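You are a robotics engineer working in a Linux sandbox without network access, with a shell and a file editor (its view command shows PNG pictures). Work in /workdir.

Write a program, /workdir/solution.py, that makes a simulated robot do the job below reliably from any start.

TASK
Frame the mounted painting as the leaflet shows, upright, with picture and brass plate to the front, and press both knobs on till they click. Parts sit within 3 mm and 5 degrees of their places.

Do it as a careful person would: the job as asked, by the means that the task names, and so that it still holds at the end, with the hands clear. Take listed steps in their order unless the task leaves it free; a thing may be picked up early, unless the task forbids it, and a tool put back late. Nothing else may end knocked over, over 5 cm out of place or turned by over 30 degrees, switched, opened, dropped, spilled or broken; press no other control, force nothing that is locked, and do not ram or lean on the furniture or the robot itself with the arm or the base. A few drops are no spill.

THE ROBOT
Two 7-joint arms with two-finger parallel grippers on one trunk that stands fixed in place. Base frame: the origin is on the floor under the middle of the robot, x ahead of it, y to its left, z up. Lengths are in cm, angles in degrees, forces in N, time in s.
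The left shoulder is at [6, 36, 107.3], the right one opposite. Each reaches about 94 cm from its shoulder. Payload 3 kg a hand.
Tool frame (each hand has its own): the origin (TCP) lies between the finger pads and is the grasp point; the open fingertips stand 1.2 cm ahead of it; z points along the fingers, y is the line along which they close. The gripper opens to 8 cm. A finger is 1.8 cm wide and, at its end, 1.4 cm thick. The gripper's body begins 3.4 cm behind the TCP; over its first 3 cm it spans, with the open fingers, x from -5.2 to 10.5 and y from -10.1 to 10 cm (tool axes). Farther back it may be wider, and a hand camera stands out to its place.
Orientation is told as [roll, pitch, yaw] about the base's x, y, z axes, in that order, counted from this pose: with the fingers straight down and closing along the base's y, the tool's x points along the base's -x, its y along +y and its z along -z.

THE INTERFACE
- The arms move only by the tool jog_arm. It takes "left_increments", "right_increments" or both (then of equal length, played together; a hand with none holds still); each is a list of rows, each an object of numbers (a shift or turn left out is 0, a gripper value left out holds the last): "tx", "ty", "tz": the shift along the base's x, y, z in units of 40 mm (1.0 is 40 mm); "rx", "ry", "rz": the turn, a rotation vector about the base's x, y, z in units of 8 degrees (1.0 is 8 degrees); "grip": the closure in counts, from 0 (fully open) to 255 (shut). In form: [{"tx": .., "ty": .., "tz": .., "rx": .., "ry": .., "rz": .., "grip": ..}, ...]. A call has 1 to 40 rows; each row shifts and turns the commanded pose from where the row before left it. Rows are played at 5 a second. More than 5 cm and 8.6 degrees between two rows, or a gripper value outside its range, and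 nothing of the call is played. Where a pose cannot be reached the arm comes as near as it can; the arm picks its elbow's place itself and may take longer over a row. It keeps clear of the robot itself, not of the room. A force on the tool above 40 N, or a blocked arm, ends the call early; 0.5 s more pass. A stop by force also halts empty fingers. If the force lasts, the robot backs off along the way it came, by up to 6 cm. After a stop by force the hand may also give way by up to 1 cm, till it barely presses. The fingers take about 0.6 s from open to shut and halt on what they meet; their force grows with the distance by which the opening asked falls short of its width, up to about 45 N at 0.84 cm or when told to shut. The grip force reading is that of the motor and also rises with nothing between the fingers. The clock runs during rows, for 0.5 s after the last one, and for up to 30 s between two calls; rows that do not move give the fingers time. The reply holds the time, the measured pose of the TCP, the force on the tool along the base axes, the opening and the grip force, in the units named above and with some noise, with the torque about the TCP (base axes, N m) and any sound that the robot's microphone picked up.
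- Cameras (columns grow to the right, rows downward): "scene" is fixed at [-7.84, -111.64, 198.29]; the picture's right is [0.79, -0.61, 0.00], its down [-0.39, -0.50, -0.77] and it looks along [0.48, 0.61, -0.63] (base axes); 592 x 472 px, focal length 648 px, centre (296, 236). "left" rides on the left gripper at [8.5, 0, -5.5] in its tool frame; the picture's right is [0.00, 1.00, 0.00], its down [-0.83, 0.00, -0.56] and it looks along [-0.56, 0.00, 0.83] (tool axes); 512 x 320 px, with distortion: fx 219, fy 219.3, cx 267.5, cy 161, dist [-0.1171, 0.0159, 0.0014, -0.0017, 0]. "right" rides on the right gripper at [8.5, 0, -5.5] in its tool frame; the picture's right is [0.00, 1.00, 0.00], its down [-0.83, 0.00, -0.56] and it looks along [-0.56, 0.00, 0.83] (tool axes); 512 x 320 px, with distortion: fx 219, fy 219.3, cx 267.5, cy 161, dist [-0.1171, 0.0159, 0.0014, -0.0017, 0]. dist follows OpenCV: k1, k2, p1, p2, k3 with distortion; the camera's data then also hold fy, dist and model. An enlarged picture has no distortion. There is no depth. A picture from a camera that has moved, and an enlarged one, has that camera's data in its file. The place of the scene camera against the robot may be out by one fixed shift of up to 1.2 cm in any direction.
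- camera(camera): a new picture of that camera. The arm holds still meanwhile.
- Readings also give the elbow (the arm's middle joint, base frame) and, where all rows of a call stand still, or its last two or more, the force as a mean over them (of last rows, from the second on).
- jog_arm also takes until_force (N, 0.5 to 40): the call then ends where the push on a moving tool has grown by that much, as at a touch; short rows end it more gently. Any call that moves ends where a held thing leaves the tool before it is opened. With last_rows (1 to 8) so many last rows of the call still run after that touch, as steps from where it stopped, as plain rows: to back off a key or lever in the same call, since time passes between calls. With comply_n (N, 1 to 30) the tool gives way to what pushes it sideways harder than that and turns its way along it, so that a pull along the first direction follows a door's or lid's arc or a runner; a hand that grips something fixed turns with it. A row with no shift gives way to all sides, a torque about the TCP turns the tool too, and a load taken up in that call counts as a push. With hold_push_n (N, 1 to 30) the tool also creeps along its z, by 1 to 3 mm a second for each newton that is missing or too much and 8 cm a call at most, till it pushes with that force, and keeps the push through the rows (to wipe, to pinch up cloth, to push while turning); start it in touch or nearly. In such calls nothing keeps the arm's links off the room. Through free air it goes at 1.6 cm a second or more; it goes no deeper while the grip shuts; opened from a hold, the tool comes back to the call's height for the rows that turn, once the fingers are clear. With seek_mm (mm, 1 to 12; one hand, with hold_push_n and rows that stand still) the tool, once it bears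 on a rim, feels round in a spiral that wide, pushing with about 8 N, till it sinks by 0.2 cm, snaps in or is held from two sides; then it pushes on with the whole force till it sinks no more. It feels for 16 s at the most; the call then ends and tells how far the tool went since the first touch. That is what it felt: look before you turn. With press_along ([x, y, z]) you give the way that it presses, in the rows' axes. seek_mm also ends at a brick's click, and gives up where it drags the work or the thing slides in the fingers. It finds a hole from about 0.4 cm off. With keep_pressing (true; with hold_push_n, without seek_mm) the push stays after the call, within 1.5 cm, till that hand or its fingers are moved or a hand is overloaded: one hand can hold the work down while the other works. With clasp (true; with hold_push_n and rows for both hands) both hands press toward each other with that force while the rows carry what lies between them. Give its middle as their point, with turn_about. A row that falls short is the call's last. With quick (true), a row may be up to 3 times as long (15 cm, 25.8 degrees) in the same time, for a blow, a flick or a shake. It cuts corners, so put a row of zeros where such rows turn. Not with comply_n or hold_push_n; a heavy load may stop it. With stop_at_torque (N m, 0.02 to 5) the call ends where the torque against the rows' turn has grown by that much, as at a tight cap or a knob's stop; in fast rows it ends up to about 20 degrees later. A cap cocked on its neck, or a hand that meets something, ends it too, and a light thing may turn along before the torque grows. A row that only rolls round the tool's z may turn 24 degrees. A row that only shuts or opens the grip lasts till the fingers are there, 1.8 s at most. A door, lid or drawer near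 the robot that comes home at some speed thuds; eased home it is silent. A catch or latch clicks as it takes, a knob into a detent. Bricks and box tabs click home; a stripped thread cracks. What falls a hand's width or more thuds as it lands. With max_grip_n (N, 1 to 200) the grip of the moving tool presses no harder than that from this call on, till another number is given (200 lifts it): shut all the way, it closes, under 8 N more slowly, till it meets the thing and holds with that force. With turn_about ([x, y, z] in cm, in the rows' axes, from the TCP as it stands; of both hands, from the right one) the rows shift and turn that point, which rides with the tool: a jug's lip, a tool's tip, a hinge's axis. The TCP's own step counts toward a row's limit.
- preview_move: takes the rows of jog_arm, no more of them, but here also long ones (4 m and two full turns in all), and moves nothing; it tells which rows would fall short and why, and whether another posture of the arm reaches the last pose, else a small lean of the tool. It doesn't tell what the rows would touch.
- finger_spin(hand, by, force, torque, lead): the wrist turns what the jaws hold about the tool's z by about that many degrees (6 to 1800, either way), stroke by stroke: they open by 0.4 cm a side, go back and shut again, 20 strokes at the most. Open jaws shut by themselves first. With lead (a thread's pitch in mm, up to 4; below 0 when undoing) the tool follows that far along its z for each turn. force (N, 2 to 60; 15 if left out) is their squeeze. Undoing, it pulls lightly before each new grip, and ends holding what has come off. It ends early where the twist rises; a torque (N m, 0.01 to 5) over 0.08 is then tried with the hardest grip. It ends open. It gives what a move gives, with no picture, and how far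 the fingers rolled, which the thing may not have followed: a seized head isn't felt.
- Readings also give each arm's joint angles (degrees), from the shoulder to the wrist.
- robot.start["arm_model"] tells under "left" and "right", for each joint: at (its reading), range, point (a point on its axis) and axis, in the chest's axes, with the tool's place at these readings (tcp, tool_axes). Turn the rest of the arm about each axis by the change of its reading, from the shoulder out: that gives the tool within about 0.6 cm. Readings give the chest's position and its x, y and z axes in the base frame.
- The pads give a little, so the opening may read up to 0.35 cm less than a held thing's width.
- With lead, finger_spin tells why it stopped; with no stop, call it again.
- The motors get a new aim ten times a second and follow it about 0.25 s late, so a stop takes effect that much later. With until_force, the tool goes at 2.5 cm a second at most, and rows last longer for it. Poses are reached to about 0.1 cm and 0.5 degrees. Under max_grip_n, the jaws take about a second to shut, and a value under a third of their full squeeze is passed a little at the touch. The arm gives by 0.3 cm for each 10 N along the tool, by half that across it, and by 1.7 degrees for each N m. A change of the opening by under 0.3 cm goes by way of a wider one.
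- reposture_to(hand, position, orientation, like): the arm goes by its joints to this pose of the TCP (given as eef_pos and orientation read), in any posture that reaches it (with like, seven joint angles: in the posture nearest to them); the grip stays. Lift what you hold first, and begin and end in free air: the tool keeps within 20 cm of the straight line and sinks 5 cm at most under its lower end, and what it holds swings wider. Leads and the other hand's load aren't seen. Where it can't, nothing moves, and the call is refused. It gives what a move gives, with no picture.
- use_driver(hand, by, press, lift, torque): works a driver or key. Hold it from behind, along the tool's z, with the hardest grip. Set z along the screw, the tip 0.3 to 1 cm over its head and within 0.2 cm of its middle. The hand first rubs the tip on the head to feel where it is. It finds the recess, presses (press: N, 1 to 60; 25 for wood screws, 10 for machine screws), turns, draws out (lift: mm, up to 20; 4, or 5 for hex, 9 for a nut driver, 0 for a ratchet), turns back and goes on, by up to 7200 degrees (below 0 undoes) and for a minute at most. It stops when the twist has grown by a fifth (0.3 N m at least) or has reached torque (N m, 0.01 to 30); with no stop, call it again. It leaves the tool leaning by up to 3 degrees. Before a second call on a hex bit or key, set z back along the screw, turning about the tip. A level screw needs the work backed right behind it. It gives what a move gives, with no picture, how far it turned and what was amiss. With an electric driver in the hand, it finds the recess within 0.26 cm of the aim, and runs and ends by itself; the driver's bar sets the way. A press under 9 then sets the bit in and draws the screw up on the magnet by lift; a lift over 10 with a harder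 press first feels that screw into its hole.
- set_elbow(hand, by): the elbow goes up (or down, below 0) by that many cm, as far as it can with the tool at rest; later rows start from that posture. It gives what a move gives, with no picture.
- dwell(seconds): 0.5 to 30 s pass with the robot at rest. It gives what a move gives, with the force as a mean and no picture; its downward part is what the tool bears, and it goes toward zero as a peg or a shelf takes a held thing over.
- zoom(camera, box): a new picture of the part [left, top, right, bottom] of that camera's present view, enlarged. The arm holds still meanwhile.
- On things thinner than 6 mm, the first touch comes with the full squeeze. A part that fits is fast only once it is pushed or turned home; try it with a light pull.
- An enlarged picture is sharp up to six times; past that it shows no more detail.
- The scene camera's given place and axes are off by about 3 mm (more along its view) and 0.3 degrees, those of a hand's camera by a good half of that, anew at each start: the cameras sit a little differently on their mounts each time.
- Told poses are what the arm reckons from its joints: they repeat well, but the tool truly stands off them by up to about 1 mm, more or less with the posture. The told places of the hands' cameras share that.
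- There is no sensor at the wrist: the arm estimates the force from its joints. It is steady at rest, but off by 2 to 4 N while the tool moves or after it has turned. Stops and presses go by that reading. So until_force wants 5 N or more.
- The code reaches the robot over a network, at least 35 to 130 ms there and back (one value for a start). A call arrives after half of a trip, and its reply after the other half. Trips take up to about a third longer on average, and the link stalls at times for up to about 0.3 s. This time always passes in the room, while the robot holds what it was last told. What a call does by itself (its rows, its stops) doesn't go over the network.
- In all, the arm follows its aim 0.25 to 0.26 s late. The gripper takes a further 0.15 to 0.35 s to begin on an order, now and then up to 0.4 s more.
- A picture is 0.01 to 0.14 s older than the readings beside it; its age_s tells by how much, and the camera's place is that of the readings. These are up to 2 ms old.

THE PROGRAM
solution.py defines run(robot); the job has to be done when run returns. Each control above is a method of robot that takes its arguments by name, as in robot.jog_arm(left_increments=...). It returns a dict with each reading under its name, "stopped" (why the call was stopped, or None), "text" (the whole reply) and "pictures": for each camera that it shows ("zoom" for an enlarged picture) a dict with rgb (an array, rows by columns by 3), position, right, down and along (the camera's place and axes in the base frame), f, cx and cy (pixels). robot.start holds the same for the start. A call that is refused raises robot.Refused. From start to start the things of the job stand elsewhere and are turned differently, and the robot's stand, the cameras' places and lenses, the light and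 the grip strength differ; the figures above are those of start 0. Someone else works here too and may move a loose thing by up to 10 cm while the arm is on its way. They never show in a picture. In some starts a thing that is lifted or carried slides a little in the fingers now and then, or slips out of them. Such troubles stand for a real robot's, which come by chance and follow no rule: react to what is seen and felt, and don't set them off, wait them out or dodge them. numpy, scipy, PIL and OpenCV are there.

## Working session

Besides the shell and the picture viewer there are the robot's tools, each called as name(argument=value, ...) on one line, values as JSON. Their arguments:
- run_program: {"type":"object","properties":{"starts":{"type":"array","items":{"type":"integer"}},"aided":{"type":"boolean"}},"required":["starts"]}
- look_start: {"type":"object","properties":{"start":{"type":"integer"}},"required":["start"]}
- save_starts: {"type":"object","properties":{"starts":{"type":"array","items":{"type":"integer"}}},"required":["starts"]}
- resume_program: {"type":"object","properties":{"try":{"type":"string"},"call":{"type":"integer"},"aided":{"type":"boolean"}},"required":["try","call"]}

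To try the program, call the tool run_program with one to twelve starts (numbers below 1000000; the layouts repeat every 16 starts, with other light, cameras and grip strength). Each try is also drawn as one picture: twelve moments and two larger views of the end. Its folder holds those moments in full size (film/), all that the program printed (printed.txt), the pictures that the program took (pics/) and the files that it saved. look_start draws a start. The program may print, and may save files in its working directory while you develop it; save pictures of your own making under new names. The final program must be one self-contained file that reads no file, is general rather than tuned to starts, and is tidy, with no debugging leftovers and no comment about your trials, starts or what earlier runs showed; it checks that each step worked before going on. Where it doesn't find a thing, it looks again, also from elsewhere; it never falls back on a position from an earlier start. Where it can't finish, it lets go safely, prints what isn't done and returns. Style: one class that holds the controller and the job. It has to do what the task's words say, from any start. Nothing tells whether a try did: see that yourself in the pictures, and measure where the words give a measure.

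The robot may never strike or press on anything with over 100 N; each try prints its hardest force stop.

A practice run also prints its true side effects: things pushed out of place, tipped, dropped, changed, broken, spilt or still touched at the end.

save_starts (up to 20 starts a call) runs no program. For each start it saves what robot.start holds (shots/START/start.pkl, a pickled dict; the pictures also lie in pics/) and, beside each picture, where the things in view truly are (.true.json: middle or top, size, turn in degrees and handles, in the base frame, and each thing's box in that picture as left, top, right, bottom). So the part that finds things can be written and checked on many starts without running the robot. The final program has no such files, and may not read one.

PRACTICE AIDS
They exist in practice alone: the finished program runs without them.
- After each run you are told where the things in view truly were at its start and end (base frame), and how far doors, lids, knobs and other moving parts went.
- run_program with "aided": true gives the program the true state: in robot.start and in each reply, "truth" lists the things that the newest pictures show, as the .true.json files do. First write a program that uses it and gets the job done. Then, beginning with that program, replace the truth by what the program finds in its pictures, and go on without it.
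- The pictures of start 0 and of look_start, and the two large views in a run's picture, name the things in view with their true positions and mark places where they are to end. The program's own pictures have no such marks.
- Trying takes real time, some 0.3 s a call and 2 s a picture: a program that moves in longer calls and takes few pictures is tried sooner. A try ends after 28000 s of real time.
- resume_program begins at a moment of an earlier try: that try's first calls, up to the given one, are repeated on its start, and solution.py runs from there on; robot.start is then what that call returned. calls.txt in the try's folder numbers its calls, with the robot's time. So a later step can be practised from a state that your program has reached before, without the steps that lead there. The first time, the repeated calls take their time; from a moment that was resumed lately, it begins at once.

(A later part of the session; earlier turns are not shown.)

```bash
cd /workdir/dev; sed -n 1,560p ctl.py
```

```text
# ---------------------------------------------------------------- grasps

def top_grasp(height, yaw, lean=0.0):
    """The tool from above in a part's axes; at yaw +-90 the fingers close along the part's x."""
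    return shift(0, 0, height) @ turn(X, lean) @ turn(Z, yaw) @ DOWN


def seating_grasps(kind):
    """Grasps with which a part can be put in its place, each with a penalty."""
    if kind == "knob":
        return [(top_grasp(1.55, yaw), 0.0) for yaw in range(0, 360, 30)]
    if kind == "rail":
        return [(top_grasp(1.5, yaw), 0.0) for yaw in (90, -90)]
    if kind == "post":
        return [(top_grasp(POST_HEIGHT - 0.6, yaw, lean), abs(lean) / 8) for yaw in (90, -90) for lean in (0, 12, -12)]
    holds = ((2.25 if kind == "mount" else 2.7, 0, 0.0), (1.9, 0, 1.5), (1.9, 12, 3.0), (1.9, -12, 3.0))
    return [(shift(0, y, 0) @ top_grasp(SHEET_HEIGHT - depth, yaw, lean), penalty + abs(y) / 4)
            for y in (0, 3, -3) for yaw in (90, -90) for depth, lean, penalty in holds]


def leaning_grasps(kind):
    """Grasps on a standing knob or a flat rail that keep the hand off what stands beside it."""
    if kind == "knob":
        return [(top_grasp(1.8, yaw) @ turn(Y, lean), 2.0) for yaw in range(0, 360, 30) for lean in (25, -25)]
    if kind == "rail":
        return [(shift(0, y, 0) @ top_grasp(1.7, yaw, lean), 1.5 + abs(y) / 4 + abs(lean) / 20)
                for y in (0, 4, -4) for yaw in (90, -90) for lean in (0, 20, -20)]
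    return []


def side_grasps(kind):
    """Grasps that leave the top of a part free for the other hand."""
    if kind == "post":
        return [(shift(0, 0, z) @ turn(Z, face) @ top_grasp(0, yaw, 90 + lean) @ shift(0, 0, -0.45),
                 abs(z - 8.5) / 4 + abs(lean) / 25)
                for z in (1.5, 3.5, 5.5, 7, 8.5, 10.5, 12.5) for face in (0, 90, 180, 270)
                for yaw in (90, -90) for lean in (0, 15, -15, 30, -30)]
    if kind == "rail":
        return [(shift(0, y, RAIL_HEIGHT / 2) @ turn(Y, face) @ top_grasp(0.8, yaw), 0.0)
                for y in (7.8, -7.8) for face in (90, -90) for yaw in (90, -90)]
    if kind in GROOVE_X:
        return [(shift(0, side * (SHEET_WIDTH / 2 - 1.4), 0) @ top_grasp(z, yaw, -side * lean), abs(z - 9) / 8)
                for side in (1, -1) for z in (6, 9, 12, 15) for yaw in (90, -90) for lean in (30, 45, 60, 75, 90)]
    return []


def knob_grasps(knob, yaws, ways):
    """Grasps on a knob however it rests. ways: how far off and above its middle, lean, roll and penalty."""
    return [(inverse(knob.pose) @ placed(*middle_of(knob), yaw) @ shift(off, 0, above) @ turn(Y, lean)
             @ turn(Z, roll) @ DOWN, penalty) for yaw in yaws for off, above, lean, roll, penalty in ways]


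def tumbling_grasps(knob):
    """Leaning grasps on a fallen knob, such that leaning the other way turns its head up."""
    head = knob.pose[:3, 2]
    yaws = range(0, 360, 30) if head[2] < -0.85 else [np.degrees(np.arctan2(head[1], head[0]))]
    return knob_grasps(knob, yaws, [(0.5, 0.76, 24, 180, 0), (0.55, 0.85, 48, 0, 0)])


def rescuing_grasps(knob):
    """Grasps that only serve to bring a knob from a tight place to where there is room."""
    head = knob.pose[:3, 2]
    yaws = np.degrees(np.arctan2(head[1], head[0])) + (np.arange(0, 360, 15) if abs(head[2]) > 0.85 else np.array(
        [side + off for side in range(0, 360, 90) for off in (0, 12, -12)]))
    ways = ((0, 0.5, 0, 6), (0.2, 0.7, 25, 8), (0.35, 0.7, 45, 9), (0.3, 0.5, 65, 10), (0.65, 0.5, 65, 13))
    return [(grasp, penalty + 5 * abs(grasp[2, 1])) for roll in (0, 180)
            for grasp, penalty in knob_grasps(knob, yaws, [(*way[:3], roll, way[3]) for way in ways])]


def knob_attitudes(pose, grasp):
    """Ways to tip a held knob for putting it down: best so that it stands, else so that it lies."""
    tipped = [pose @ grasp @ turn(Y, angle) @ inverse(grasp) for angle in (0, 24, -24, 48, -48, 72, -72)]
    return sorted([pose for pose in tipped if (pose @ grasp)[2, 2] < -0.6],
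                  key=lambda pose: round(-pose[2, 2] if pose[2, 2] > STANDS else abs(pose[2, 2]), 2))[:4]


def approaches(kind):
    """How the open fingers may come to a part: twist, tilt, spare opening, and the risk in that."""
    if kind in GROOVE_X:
        return [(0, tilt, 3.0 if tilt < 24 else 4.0 if tilt < 36 else 4.6, tilt / 12) for tilt in range(0, 43, 6)]
    twists, tilts = (0,) if kind == "knob" else (0, 12, -12), (0,) if kind == "rail" else (0, 10, -10)
    return [(twist, tilt, spare, abs(twist) / 8 + abs(tilt) / 4 + 0.8 * (spare < 2))
            for twist in twists for tilt in tilts for spare in (1.0, 2.0)]


def sliding_way(start, end):
    """Poses that take a sheet with its block across the table: it turns, slides face first and turns again."""
    step, spin = difference(start, end)
    swing = 0.0
    if np.linalg.norm(step) > 0.8:
        swing = (np.degrees(np.arctan2(step[1], step[0])) - yaw_of(start) - spin[2] / 2 + 90) % 180 - 90 + spin[2] / 2
    turned = start @ turn(Z, swing)
    return [start @ turn(Z, swing / 2), turned, shift(step / 2) @ turned, shift(step) @ turned, end]


def grasp_width(kind, grasp):
    return 2.2 if kind == "knob" else 2 * float(np.abs(grasp[:3, 1]) @ SHAPES[kind].boxes[0][1])


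def pinched(kind, grasp):
    """The grasp after the flat pads have squared and centred the part."""
    axis = unit(grasp[:3, 1] * [1, 1, 0]) if kind == "knob" and abs(grasp[2, 1]) < 0.9 else np.round(grasp[:3, 1])
    exact = shift(grasp[:3, 3] - axis * (axis @ (grasp[:3, 3] - SHAPES[kind].boxes[0][0][:3, 3])))
    exact[:3, :3] = Rotation.align_vectors([axis], [grasp[:3, 1]])[0].as_matrix() @ grasp[:3, :3]
    return squared(exact)


def leaving_room(kind, grasps, others):
    """Those of the grasps beside which a second hand can take the part with one of the others."""
    def hand(grasp):
        return moved(grasp, PALM + finger_boxes(grasp_width(kind, grasp) + 2.5))

    if not others:
        return []
    second = np.array([stacked(hand(other))[0] for other, _ in others])
    halves = stacked(hand(others[0][0]))[1]
    return [(grasp, penalty) for grasp, penalty in grasps if clearance(second, halves, hand(grasp)).max() > 2.0]


REST = {hand: placed(46, 40 * SIDE[hand], 120) @ DOWN for hand in HANDS}
JOINT_LEVER = np.radians([75, 75, 45, 55, 25, 35, 15])
ON_TABLE = np.array([0.5, 0.5, 0, 0, 0, 4])
FALLEN = np.array([0.5, 0.5, 0.05, 5, 5, 15])
PROPPED = np.array([0.5, 0.5, 0.5, 5, 5, 4])
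IN_SLOT = np.array([0.5, 0.5, 0, 0, 1, 4])
BETWEEN_PADS = np.array([0.5, 0.01, 0.5, 0.03, 4, 0.03])
IN_SOCKET = np.array([0.03, 0.03, 0, 2, 0.2, 1.5])
MOVABLE = ("post", "rail", "knob", *GROOVE_X)
STANDING = np.array([0.2, 0.2, 0.05, 0.1, 0.1, 1])
SEATED = np.array([0.03, 0.03, 0.5, 0.1, 0.1, 0.1])
PUSH = {"post": 22, "rail": 14, "knob": 32}
STANDS = 0.88
ARM_SLACK = 0.12


class Framer:
    """Controls the robot and does the job. A step that goes wrong raises RuntimeError."""

    def __init__(self, robot):
        self.robot, self.reading = robot, robot.start
        self.chain = {hand: arm_chain(robot.start, hand) for hand in HANDS}
        self.lens = {hand: robot.start["pictures"][hand] for hand in HANDS}
        self.mount = {hand: camera_mount(robot.start, hand) for hand in HANDS}
        self.table_low, self.table_high = np.array([54.0, -95, 70]), np.array([125.0, 43, 75])
        self.table_tint = {}
        self.parts, self.unknown, self.site = [], [], None
        self.bound = {}
        self.random = np.random.default_rng(0)
        self.clicked, self.variety, self.trouble, self.faults = False, 0.0, None, []

    # ------------------------------------------------------------ state

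    def send(self, control, **arguments):
        reply = getattr(self.robot, control)(**arguments)
        if "left_eef_pos" in reply:
            self.reading = reply
            self.clicked |= bool(re.search("heard:.*(snap|click)", reply["text"]))
            for part in self.parts:
                if part.holder:
                    part.pose = self.tool(part.holder) @ part.in_hand
        return reply

    def tool(self, hand):
        return tool_pose(self.reading[f"{hand}_eef_pos"], self.reading[f"{hand}_orientation"])

    def angles(self, hand):
        return np.array(self.reading[f"{hand}_joint angles"])

    def opening(self, hand):
        return self.reading[f"{hand}_grip_width"]

    def load(self, hand):
        return next((part for part in self.parts if part.holder == hand), None)

    def held(self):
        return [part for part in self.parts if part.holder]

    def all_of(self, *kinds):
        return [part for part in self.parts if part.kind in kinds]

    def but(self, group):
        return [part for part in self.parts if not any(part is member for member in group)]

    @property
    def plinth(self):
        return self.all_of("plinth")[0]

    @property
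    def frame(self):
        return [self.plinth] + [part for part in self.parts if part.seat is not None]

    def hand_boxes(self, hand, opening=None, loaded=True):
        """The boxes of a hand, and of what it holds, in the tool's axes."""
        boxes = PALM + finger_boxes(self.opening(hand) if opening is None else opening)
        part = self.load(hand)
        return boxes + moved(part.in_hand, SHAPES[part.kind].boxes) if part and loaded else boxes

    def whole_arm(self, hand, angles=None, opening=None):
        angles = self.angles(hand) if angles is None else angles
        poses, halves = arm_boxes(self.chain[hand], angles, self.hand_boxes(hand, opening, loaded=False))
        return list(zip(poses[0], halves))

    def obstacles(self, hand, ignore=(), other_arm=True):
        parts = [part for part in self.but(ignore) if part.holder != hand]
        fixed = [box(self.table_low, self.table_high), SHOULDER[OTHER[hand]]] + TRUNK + self.unknown
        return fixed + boxes_of(parts) + (self.whole_arm(OTHER[hand]) if other_arm else [])

    def check_loads(self):
        for hand in HANDS:
            part = self.load(hand)
            if part and self.opening(hand) < 0.2 * part.width:
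                part.holder, self.parts = None, self.but([part])
                self.set_opening(hand, 2)
                raise RuntimeError(f"the {part.kind} slipped out of the {hand} hand")

    # ------------------------------------------------------------ planning

    def plans(self, hand, routes, carried, obstacles, penalty=0.0, margin=0.15, most=120):
        """Some of the routes (lists of tool poses) that the arm can follow freely, the cheapest first."""
        routes = np.array(routes)
        if not len(routes):
            return []
        penalty = self.random.uniform(0, self.variety, len(routes)) + penalty
        flange = routes[:, :, :3, 3] - FLANGE * routes[:, :, :3, 2] - self.chain[hand].points[0]
        along = (flange * routes[:, :, :3, 2]).sum(-1)
        across = np.sqrt(np.maximum((flange ** 2).sum(-1) - along ** 2, 0))
        index = np.nonzero(np.hypot(along, across - WRIST_OFFSET).max(1) < ARM_LENGTH)[0]
        index = index[np.argsort(penalty[index], kind="stable")]
        free = []
        for first in range(0, len(index), most):
            batch = index[first:first + most]
            room = box_clearance(routes[batch].reshape(-1, 4, 4), carried, obstacles)
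            free += list(batch[room.reshape(len(batch), -1).min(1) > margin])
            if len(free) >= most or free and first + most >= len(index):
                found, free = self.follow(hand, routes, free, carried, obstacles, penalty, margin), []
                if found:
                    return found
        return []

    def follow(self, hand, routes, index, carried, obstacles, penalty, margin):
        """Works out the arm's postures along the chosen routes, and keeps those in which it is free."""
        chain = self.chain[hand]
        seeds = [self.angles(hand)] + [np.r_[EASY_POSTURE[:6], roll] for roll in (-140, -45, 50)]
        angles, index, steps = np.tile(seeds, (len(index), 1)), np.repeat(index, len(seeds)), []
        for k in range(routes.shape[1]):
            angles, reached = solve_postures(chain, routes[index, k], angles, *((12, 0.0) if k else ()))
            index, angles, steps = index[reached], angles[reached], [s[reached] for s in steps + [angles]]
            if not len(index):
                return []
        steps = np.stack(steps, 1)
        poses, halves = arm_boxes(chain, steps.reshape(-1, 7), carried)
        links = len(chain.links)
        room = np.minimum(clearance(poses[:, :links], halves[:links], obstacles) - 0.5,
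                          clearance(poses[:, links:links + len(PALM)], halves[links:links + len(PALM)], obstacles))
        room = room.reshape(len(index), -1).min(1)
        travel = np.abs(steps[:, -1] - self.angles(hand)).max(1) / 300
        cost = penalty[index] + posture_cost(chain, steps).max(1) + 1.2 * np.maximum(1.5 - room, 0) + travel
        found = {}
        for i in np.argsort(cost):
            if room[i] > margin:
                found.setdefault(index[i], SimpleNamespace(hand=hand, index=index[i], route=routes[index[i]],
                                                           angles=steps[i], cost=cost[i]))
        return list(found.values())

    def joint_path(self, hand, goal, berth):
        """Postures up to the goal, joined by free straight lines that keep a berth from the other arm; or None."""
        chain, start = self.chain[hand], self.angles(hand)
        carried, obstacles, part = self.hand_boxes(hand), self.obstacles(hand, other_arm=False), self.load(hand)
        other_arm, wanted = self.whole_arm(OTHER[hand]), np.array([1.8, berth])

        def room(angles):
            poses, halves = arm_boxes(chain, angles, carried)
            least = clearance(poses, halves, obstacles, 3.0)
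            if part:
                least = np.minimum(least, poses[:, -len(SHAPES[part.kind].boxes), 0, 3] - self.table_low[0])
            return np.c_[least, clearance(poses, halves, other_arm, berth + 1)]

        ends = np.minimum(room(np.array([start, goal])), wanted + 0.2) - 0.15

        def advance(a, b):
            """How far the arm gets on the straight line from posture a to b, and whether it arrives."""
            line = np.linspace(a, b, int(np.abs(b - a) @ JOINT_LEVER / 2.5) + 2)
            need = np.minimum(*(least + np.outer(np.abs(line - end) @ JOINT_LEVER, (0.04, 0.012 * berth))
                                for least, end in zip(ends, (start, goal))))
            blocked = np.nonzero((room(line) < np.minimum(need, wanted)).any(1))[0]
            return (line[max(blocked[0] - 2, 0)], False) if len(blocked) else (b, True)

        def grow(tree, target):
            branch = min(tree, key=lambda branch: np.linalg.norm((branch[-1] - target) * JOINT_LEVER))
            reached, arrived = advance(branch[-1], target)
            tree.append(branch + [reached])
            return arrived

        if advance(start, goal)[1]:
            return [goal]
< truncated lines 298-311 >
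...        grow(trees[this], np.clip(target, chain.limits[:, 0] + 9, chain.limits[:, 1] - 9))
            if grow(trees[1 - this], trees[this][-1][-1]):
                corners, path = trees[0][-1] + trees[1][-1][-2::-1], [start]
                while len(corners) > 1:
                    corners = corners[next((i for i in range(len(corners) - 1, 1, -1) if advance(corners[0], corners[i])[1]), 1):]
                    path.append(corners[0])
                return path[1:]
        return None

    # ------------------------------------------------------------ moving

    def travel(self, hand, goal):
        """Brings an arm through free air into a posture, by another way if the robot halts it on the first."""
        for berth in (6, 10, 2):
            path = self.joint_path(hand, goal, berth) if np.abs(goal - self.angles(hand)).max() > 1 else []
            if path is not None and all(self.swing(hand, a, b) for a, b in zip([self.angles(hand)] + path, path)):
                return
        raise RuntimeError(f"the {hand} arm finds no free way")

    def swing(self, hand, start, end):
        """Moves an arm along a straight line of postures, and tells whether it got to the end."""
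        chain = self.chain[hand]
        pieces = int((np.abs(end - start) / [40, 30, 40, 40, 60, 50, 90]).max()) + 1
        for angles in np.linspace(start, end, pieces + 1)[1:]:
            way = forward(chain, np.linspace(self.angles(hand), angles, 5)[1:])[:, 6] @ chain.tool
            turns = Rotation.from_matrix((way[-1] @ inverse(DOWN))[:3, :3]).as_euler("xyz", degrees=True)
            try:
                reply = self.send("reposture_to", hand=hand, position=way[-1][:3, 3].tolist(),
                                  orientation=turns.tolist(), like=angles.tolist())
            except self.robot.Refused:
                reply = self.glide(hand, *way)
            self.check_loads()
            if reply["stopped"]:
                raise RuntimeError(f"the {hand} arm was stopped on its way")
            if distance(self.tool(hand), way[-1])[0] > 1.0:
                return False
        return True

    def glide(self, hand, *poses, step=2.0, hold=0, **options):
        """Moves the tool along straight lines through the poses."""
        rows, here = [], self.tool(hand)
        for pose in poses:
            offset, spin = difference(here, pose)
            count = int(max(np.linalg.norm(offset) / step, np.linalg.norm(spin) / min(3 * step, 7))) + 1
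            values = np.r_[offset / 4, spin / 8] / count
            rows += [dict(zip(("tx", "ty", "tz", "rx", "ry", "rz"), values.tolist()))] * count
            here = pose
        rows += [{"tx": 0.0}] * hold
        for first in range(0, len(rows), 40):
            reply = self.send("jog_arm", **{f"{hand}_increments": rows[first:first + 40]}, **options)
            if reply["stopped"]:
                break
        self.check_loads()
        return reply

    def nudge(self, hand, offset, **options):
        return self.glide(hand, shift(np.array(offset, float)) @ self.tool(hand), **options)

    def set_opening(self, hand, width):
        if width == 0 or abs(width - self.opening(hand)) > 0.3:
            self.send("jog_arm", **{f"{hand}_increments": [{"grip": int(round(255 * (1 - min(width, 8) / 8)))}]})

    def settle(self, hand, goal, tip, tolerance=0.03):
        """Moves the tool to the goal and, sinking a little, works off the joints' play at a point in its axes."""
        self.glide(hand, goal, step=1.0, hold=1)
        if distance(self.tool(hand), goal)[1] > 0.45:
            self.glide(hand, goal, hold=1)
        for k in range(7):
            miss = (apply(goal, tip) - apply(self.tool(hand), tip)) * [1, 1, 0]
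            if k and np.abs(miss).max() < tolerance:
                break
            self.nudge(hand, 0.7 * miss - (0.04 if k else 0.15) * Z, hold=1)

    def rest(self, hand):
        if self.load(hand) is None and distance(self.tool(hand), REST[hand])[0] > 2:
            self.travel(hand, solve_postures(self.chain[hand], REST[hand][None], [np.r_[EASY_POSTURE[:6], 0]])[0][0])

    # ------------------------------------------------------------ looking

    def look_at(self, hand, points, toward, reach, spread=20.0, subject=(), extra=()):
        """Brings a hand's camera where it sees the points from about the given direction."""
        centre, toward = points.mean(0), unit(np.array(toward, float))
        across = unit(np.cross(toward, X if abs(toward[0]) < 0.7 else Z))
        blocking = boxes_of([p for p in self.but(subject) if p.kind != "pane"]) + self.whole_arm(OTHER[hand])
        poses, penalty = [], []
        for off, around in [(0, 0)] + list(itertools.product((spread / 2, spread), range(0, 360, 60))):
            way = apply(turn(toward, around) @ turn(across, off), toward)
            for scale in (1.0, 1.25):
                eye = shift(centre + way * reach * scale)
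                sideways = unit(np.cross(way, np.cross(across, way)))
                eye[:3, :3] = np.c_[sideways, np.cross(-way, sideways), -way]
                unseen = hidden(eye[:3, 3], points, blocking).mean()
                for roll in range(0, 360, 30):
                    camera = eye @ turn(Z, roll) @ turn(X, -11)
                    local = apply(inverse(camera), points)
                    spot = local[:, :2] / np.maximum(local[:, 2:], 0.1)
                    outside = ((np.abs(spot[:, 0]) > 1.1) | (spot[:, 1] < -0.72) | (spot[:, 1] > 0.25)).mean()
                    poses.append(camera @ inverse(self.mount[hand]))
                    penalty.append(off / spread + 3 * (scale - 1) + 6 * unseen + 4 * outside + self.random.uniform(0, 0.3))
        found = self.plans(hand, np.array(poses)[:, None], self.hand_boxes(hand, 8), self.obstacles(hand) + list(extra),
                           penalty, margin=2.0, most=150)
        if not found:
            if spread > 50:
                raise RuntimeError(f"the {hand} camera finds no place to look from")
            return self.look_at(hand, points, toward, 1.1 * reach, spread + 16, subject, extra)
        postures = [plan.angles[0] for plan in found]
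        gap = clearance(*arm_boxes(self.chain[hand], postures, self.hand_boxes(hand)), self.whole_arm(OTHER[hand]), 10.0)
        self.travel(hand, postures[np.argmin([plan.cost for plan in found] - 0.35 * gap)])
        self.set_opening(hand, 8)

    def photo(self, hand, points=None, border=1.0):
        """An enlarged picture of the points, or of all that the hand's camera sees."""
        lens = self.lens[hand]
        size = np.array(lens["rgb"].shape[1::-1], float)
        low, high = np.zeros(2), size
        if points is not None:
            local = apply(inverse(self.tool(hand) @ self.mount[hand]), points)
            local[:, 2] = np.maximum(local[:, 2], 0.6 * np.linalg.norm(local[:, :2], axis=1))
            matrix = np.array([[lens["f"], 0, lens["cx"]], [0, lens["f"], lens["cy"]], [0, 0, 1]])
            pixels = cv2.projectPoints(local, np.zeros(3), np.zeros(3), matrix, np.array(lens["dist"], float))[0][:, 0]
            pad = border * lens["f"] / local[:, 2:]
            low, high = np.clip((pixels - pad).min(0), 0, size), np.clip((pixels + pad).max(0), 0, size)
            half = np.maximum((high - low) / 2, size / 12)
            middle = np.clip((low + high) / 2, half, size - half)
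            low, high = middle - half, middle + half
        reply = self.send("zoom", camera=hand, box=np.r_[low, high].round().astype(int).tolist())
        robot = moved(self.tool(hand), finger_boxes(self.opening(hand)) + PALM[:2]) + self.whole_arm(OTHER[hand])
        return make_view(hand, reply["pictures"]["zoom"], self.tool(hand) @ self.mount[hand], robot)

    def measure(self, views, bodies, view_slack=0.0, **options):
        return fit(views, bodies, self.but([part for body in bodies for part in body[0]]), view_slack, **options)

    def group_of(self, part):
        """The parts that stand or lie together with this one."""
        if part.kind == "plinth":
            return [part] + [other for other in self.parts if other.seat is not None]
        return [part] + ([part.block] if part.block else [])

    def body(self, part):
        """A part on the table as a body for fitting."""
        if part.block:
            return self.group_of(part), part.pose, IN_SLOT
        fallen = part.kind == "knob" and part.pose[2, 2] < 0.9
        return self.group_of(part), shift(middle_of(part)), FALLEN if fallen else PROPPED if is_propped(part) else ON_TABLE

    def misfit(self, group, views):
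        """The area by which the outline of a group on the table differs from what the pictures show."""
        middle, half = boxes_of([group[0].block or group[0]])[0]
        reach = np.linalg.norm(half) + 2
        spots = lattice(shift(*middle[:2, 3], self.table_high[2]), (reach, reach, 0), 0.4).reshape(-1, 3)
        outside = (np.abs(apply(inverse(middle), spots + 0.6 * Z)) - half).max(1)
        on_table = ((spots[:, :2] > self.table_low[:2] + 2.2) & (spots[:, :2] < self.table_high[:2] - 2.2)).all(1)
        inner, around = spots[outside < -0.35] + 0.6 * Z, spots[(outside < 1.6) & on_table]
        if not len(inner) or not len(around):
            return 0.0
        wrong = []
        for view in views:
            bare = self.mask(view)
            missing, inside = look_up(view, bare, inner)
            if inside.mean() > 0.3:
                inside &= ~hidden(view.pose[:3, 3], inner, boxes_of(self.all_of(*GROOVE_X)), 0.15)
                clear, shown = look_up(view, bare, around)
                shown &= ~hidden(view.pose[:3, 3], around, boxes_of(self.but(group) + group) + view.robot, 0.45)
                wrong.append(0.16 * (missing[inside].sum() + (1 - clear[shown]).sum()))
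        return float(np.median(wrong)) if wrong else 99.0

    def match(self, part, views, reach=1.5, swing=9):
        """Fits a part on the table to the pictures; returns how well it fits, from 0 to 1."""
        group, spot = self.group_of(part), shift(middle_of(part))
        motions = plane_motions(spot, reach, 0.25, swing, 1.5)
        move_group(group, likely_motions(views, group, self.but(group), motions, 0.15)[0])
        share, count = self.measure(views, [self.body(part)])[0]
        return share * min(1, count / 20) / (1 + (self.misfit(group, views) / 1.5) ** 2)

    def match_propped(self, bar, views):
        """Like match, for a post or the rail that may lie with one end, or both, on something else."""
        flat, along, trials = bar.pose, unit(length_of(bar) * [1, 1, 0]), []
        foot = np.r_[middle_of(bar)[:2], self.table_high[2]]
        lifts = [about(foot - 9 * end * along, turn(np.cross(end * along, Z), pitch))
                 for end in (1, -1) for pitch in (5, 11, 18, 26)]
        for lift in lifts + [shift(0, 0, PLINTH_HEIGHT)]:
            bar.pose = lift @ flat
            trials.append((self.match(bar, views, 2.0, 6), bar.pose))
        bar.pose = max(trials, key=lambda trial: trial[0])[1]
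        return self.match(bar, views, 0.5, 1.5)

    def ground(self, points):
        """The points moved up or down onto the table, or onto the flat part that lies there."""
        points = np.array(points)
        points[..., 2] = self.table_high[2]
        for part in self.all_of("plinth", "block", "rail"):
            if part.holder is None and not is_propped(part):
                middle, half = boxes_of([part])[0]
                over = (np.abs(apply(inverse(middle), points * [1, 1, 0] + middle[2, 3] * Z)) < half).all(-1)
                points[..., 2] = np.maximum(points[..., 2], over * (middle[2, 3] + np.abs(middle[2, :3]) @ half))
        return points

    def match_knob(self, knob, views, reach):
        """Like match, for a knob that may stand, lie on its side or rest on its head."""
        spot, trials = shift(self.ground(middle_of(knob))), []
        for (rest, _), step in zip(resting_poses("knob"), (360, 30, 40, 90)):
            for yaw in range(0, 360, step):
                knob.pose = spot @ turn(Z, yaw) @ rest
                move_group([knob], likely_motions(views, [knob], self.but([knob]), plane_motions(spot, reach, 0.2, 0, 1), 0.15)[0])
                share, count = self.measure(views, [self.body(knob)])[0]
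                quality = share * min(1, count / 15) / (1 + self.misfit([knob], views) ** 2)
                quality *= min(1, 2 * self.colour_share(views, "brass", lattice(shift(middle_of(knob)), [0.4] * 3, 0.2)))
                trials.append((quality * (1.07 if rest[2, 2] > 0.5 else 1), knob.pose))
                if quality > 0.9 and rest[2, 2] > 0.5:
                    return quality
        quality, knob.pose = max(trials, key=lambda trial: trial[0])
        return quality

    def refind(self, part, views, reach=1.5):
        """Updates where a part on the table is; raises if the pictures don't show it near there."""
        before = part.pose
        if (self.match_knob if part.kind == "knob" else self.match)(part, views, reach) < 0.4:
            move_group(self.group_of(part), before @ inverse(part.pose))
            part.examined = False
            raise RuntimeError(f"the {part.kind} is not where it was")

    def examine(self, part):
        """Looks closely from two sides at a newly found part, to tell on which of its sides it rests."""
        hand, points = "left" if middle_of(part)[1] > -6 else "right", corners_of(boxes_of([part]))
        self.rest(OTHER[hand])
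        views = []
        for side in (1, -1):
            self.look_at(hand, points, (-0.4, 0.6 * side, 1), 19 if part.kind == "knob" else 26, 16, [part])
            views.append(self.photo(hand, points, 3.0))
        if part.kind in BARS:
            along, trials = length_of(part), [(self.match(part, views) - 0.1, part.pose)]
            heading = np.degrees(np.arctan2(along[1], along[0])) + 90 * (part.kind == "rail")
            spot = placed(*middle_of(part)[:2], self.table_high[2], heading)
            for match in (self.match, self.match_propped):
                for rest, _ in resting_poses(part.kind) if max(trial[0] for trial in trials) < 0.6 or len(trials) == 1 else ():
                    part.pose = spot @ rest
                    trials.append((match(part, views) - 0.1 * is_propped(part), part.pose))
            part.pose = max(trials, key=lambda trial: trial[0])[1]
        self.refind(part, views)
        part.examined = True

    def still_there(self, part, hand):
        """Whether a hand's camera, from where it is, shows a part's edges where they should be."""
        group, before = self.group_of(part), part.pose
        share, count = self.measure([self.photo(hand, corners_of(boxes_of(group)), 1.5)], [self.body(part)])[0]
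        move_group(group, before @ inverse(part.pose))
        return share > 0.45 or count < 15

    def calibrate(self, hand):
        """Finds how a hand's camera really sits, from where it shows the open fingers' pads."""
```

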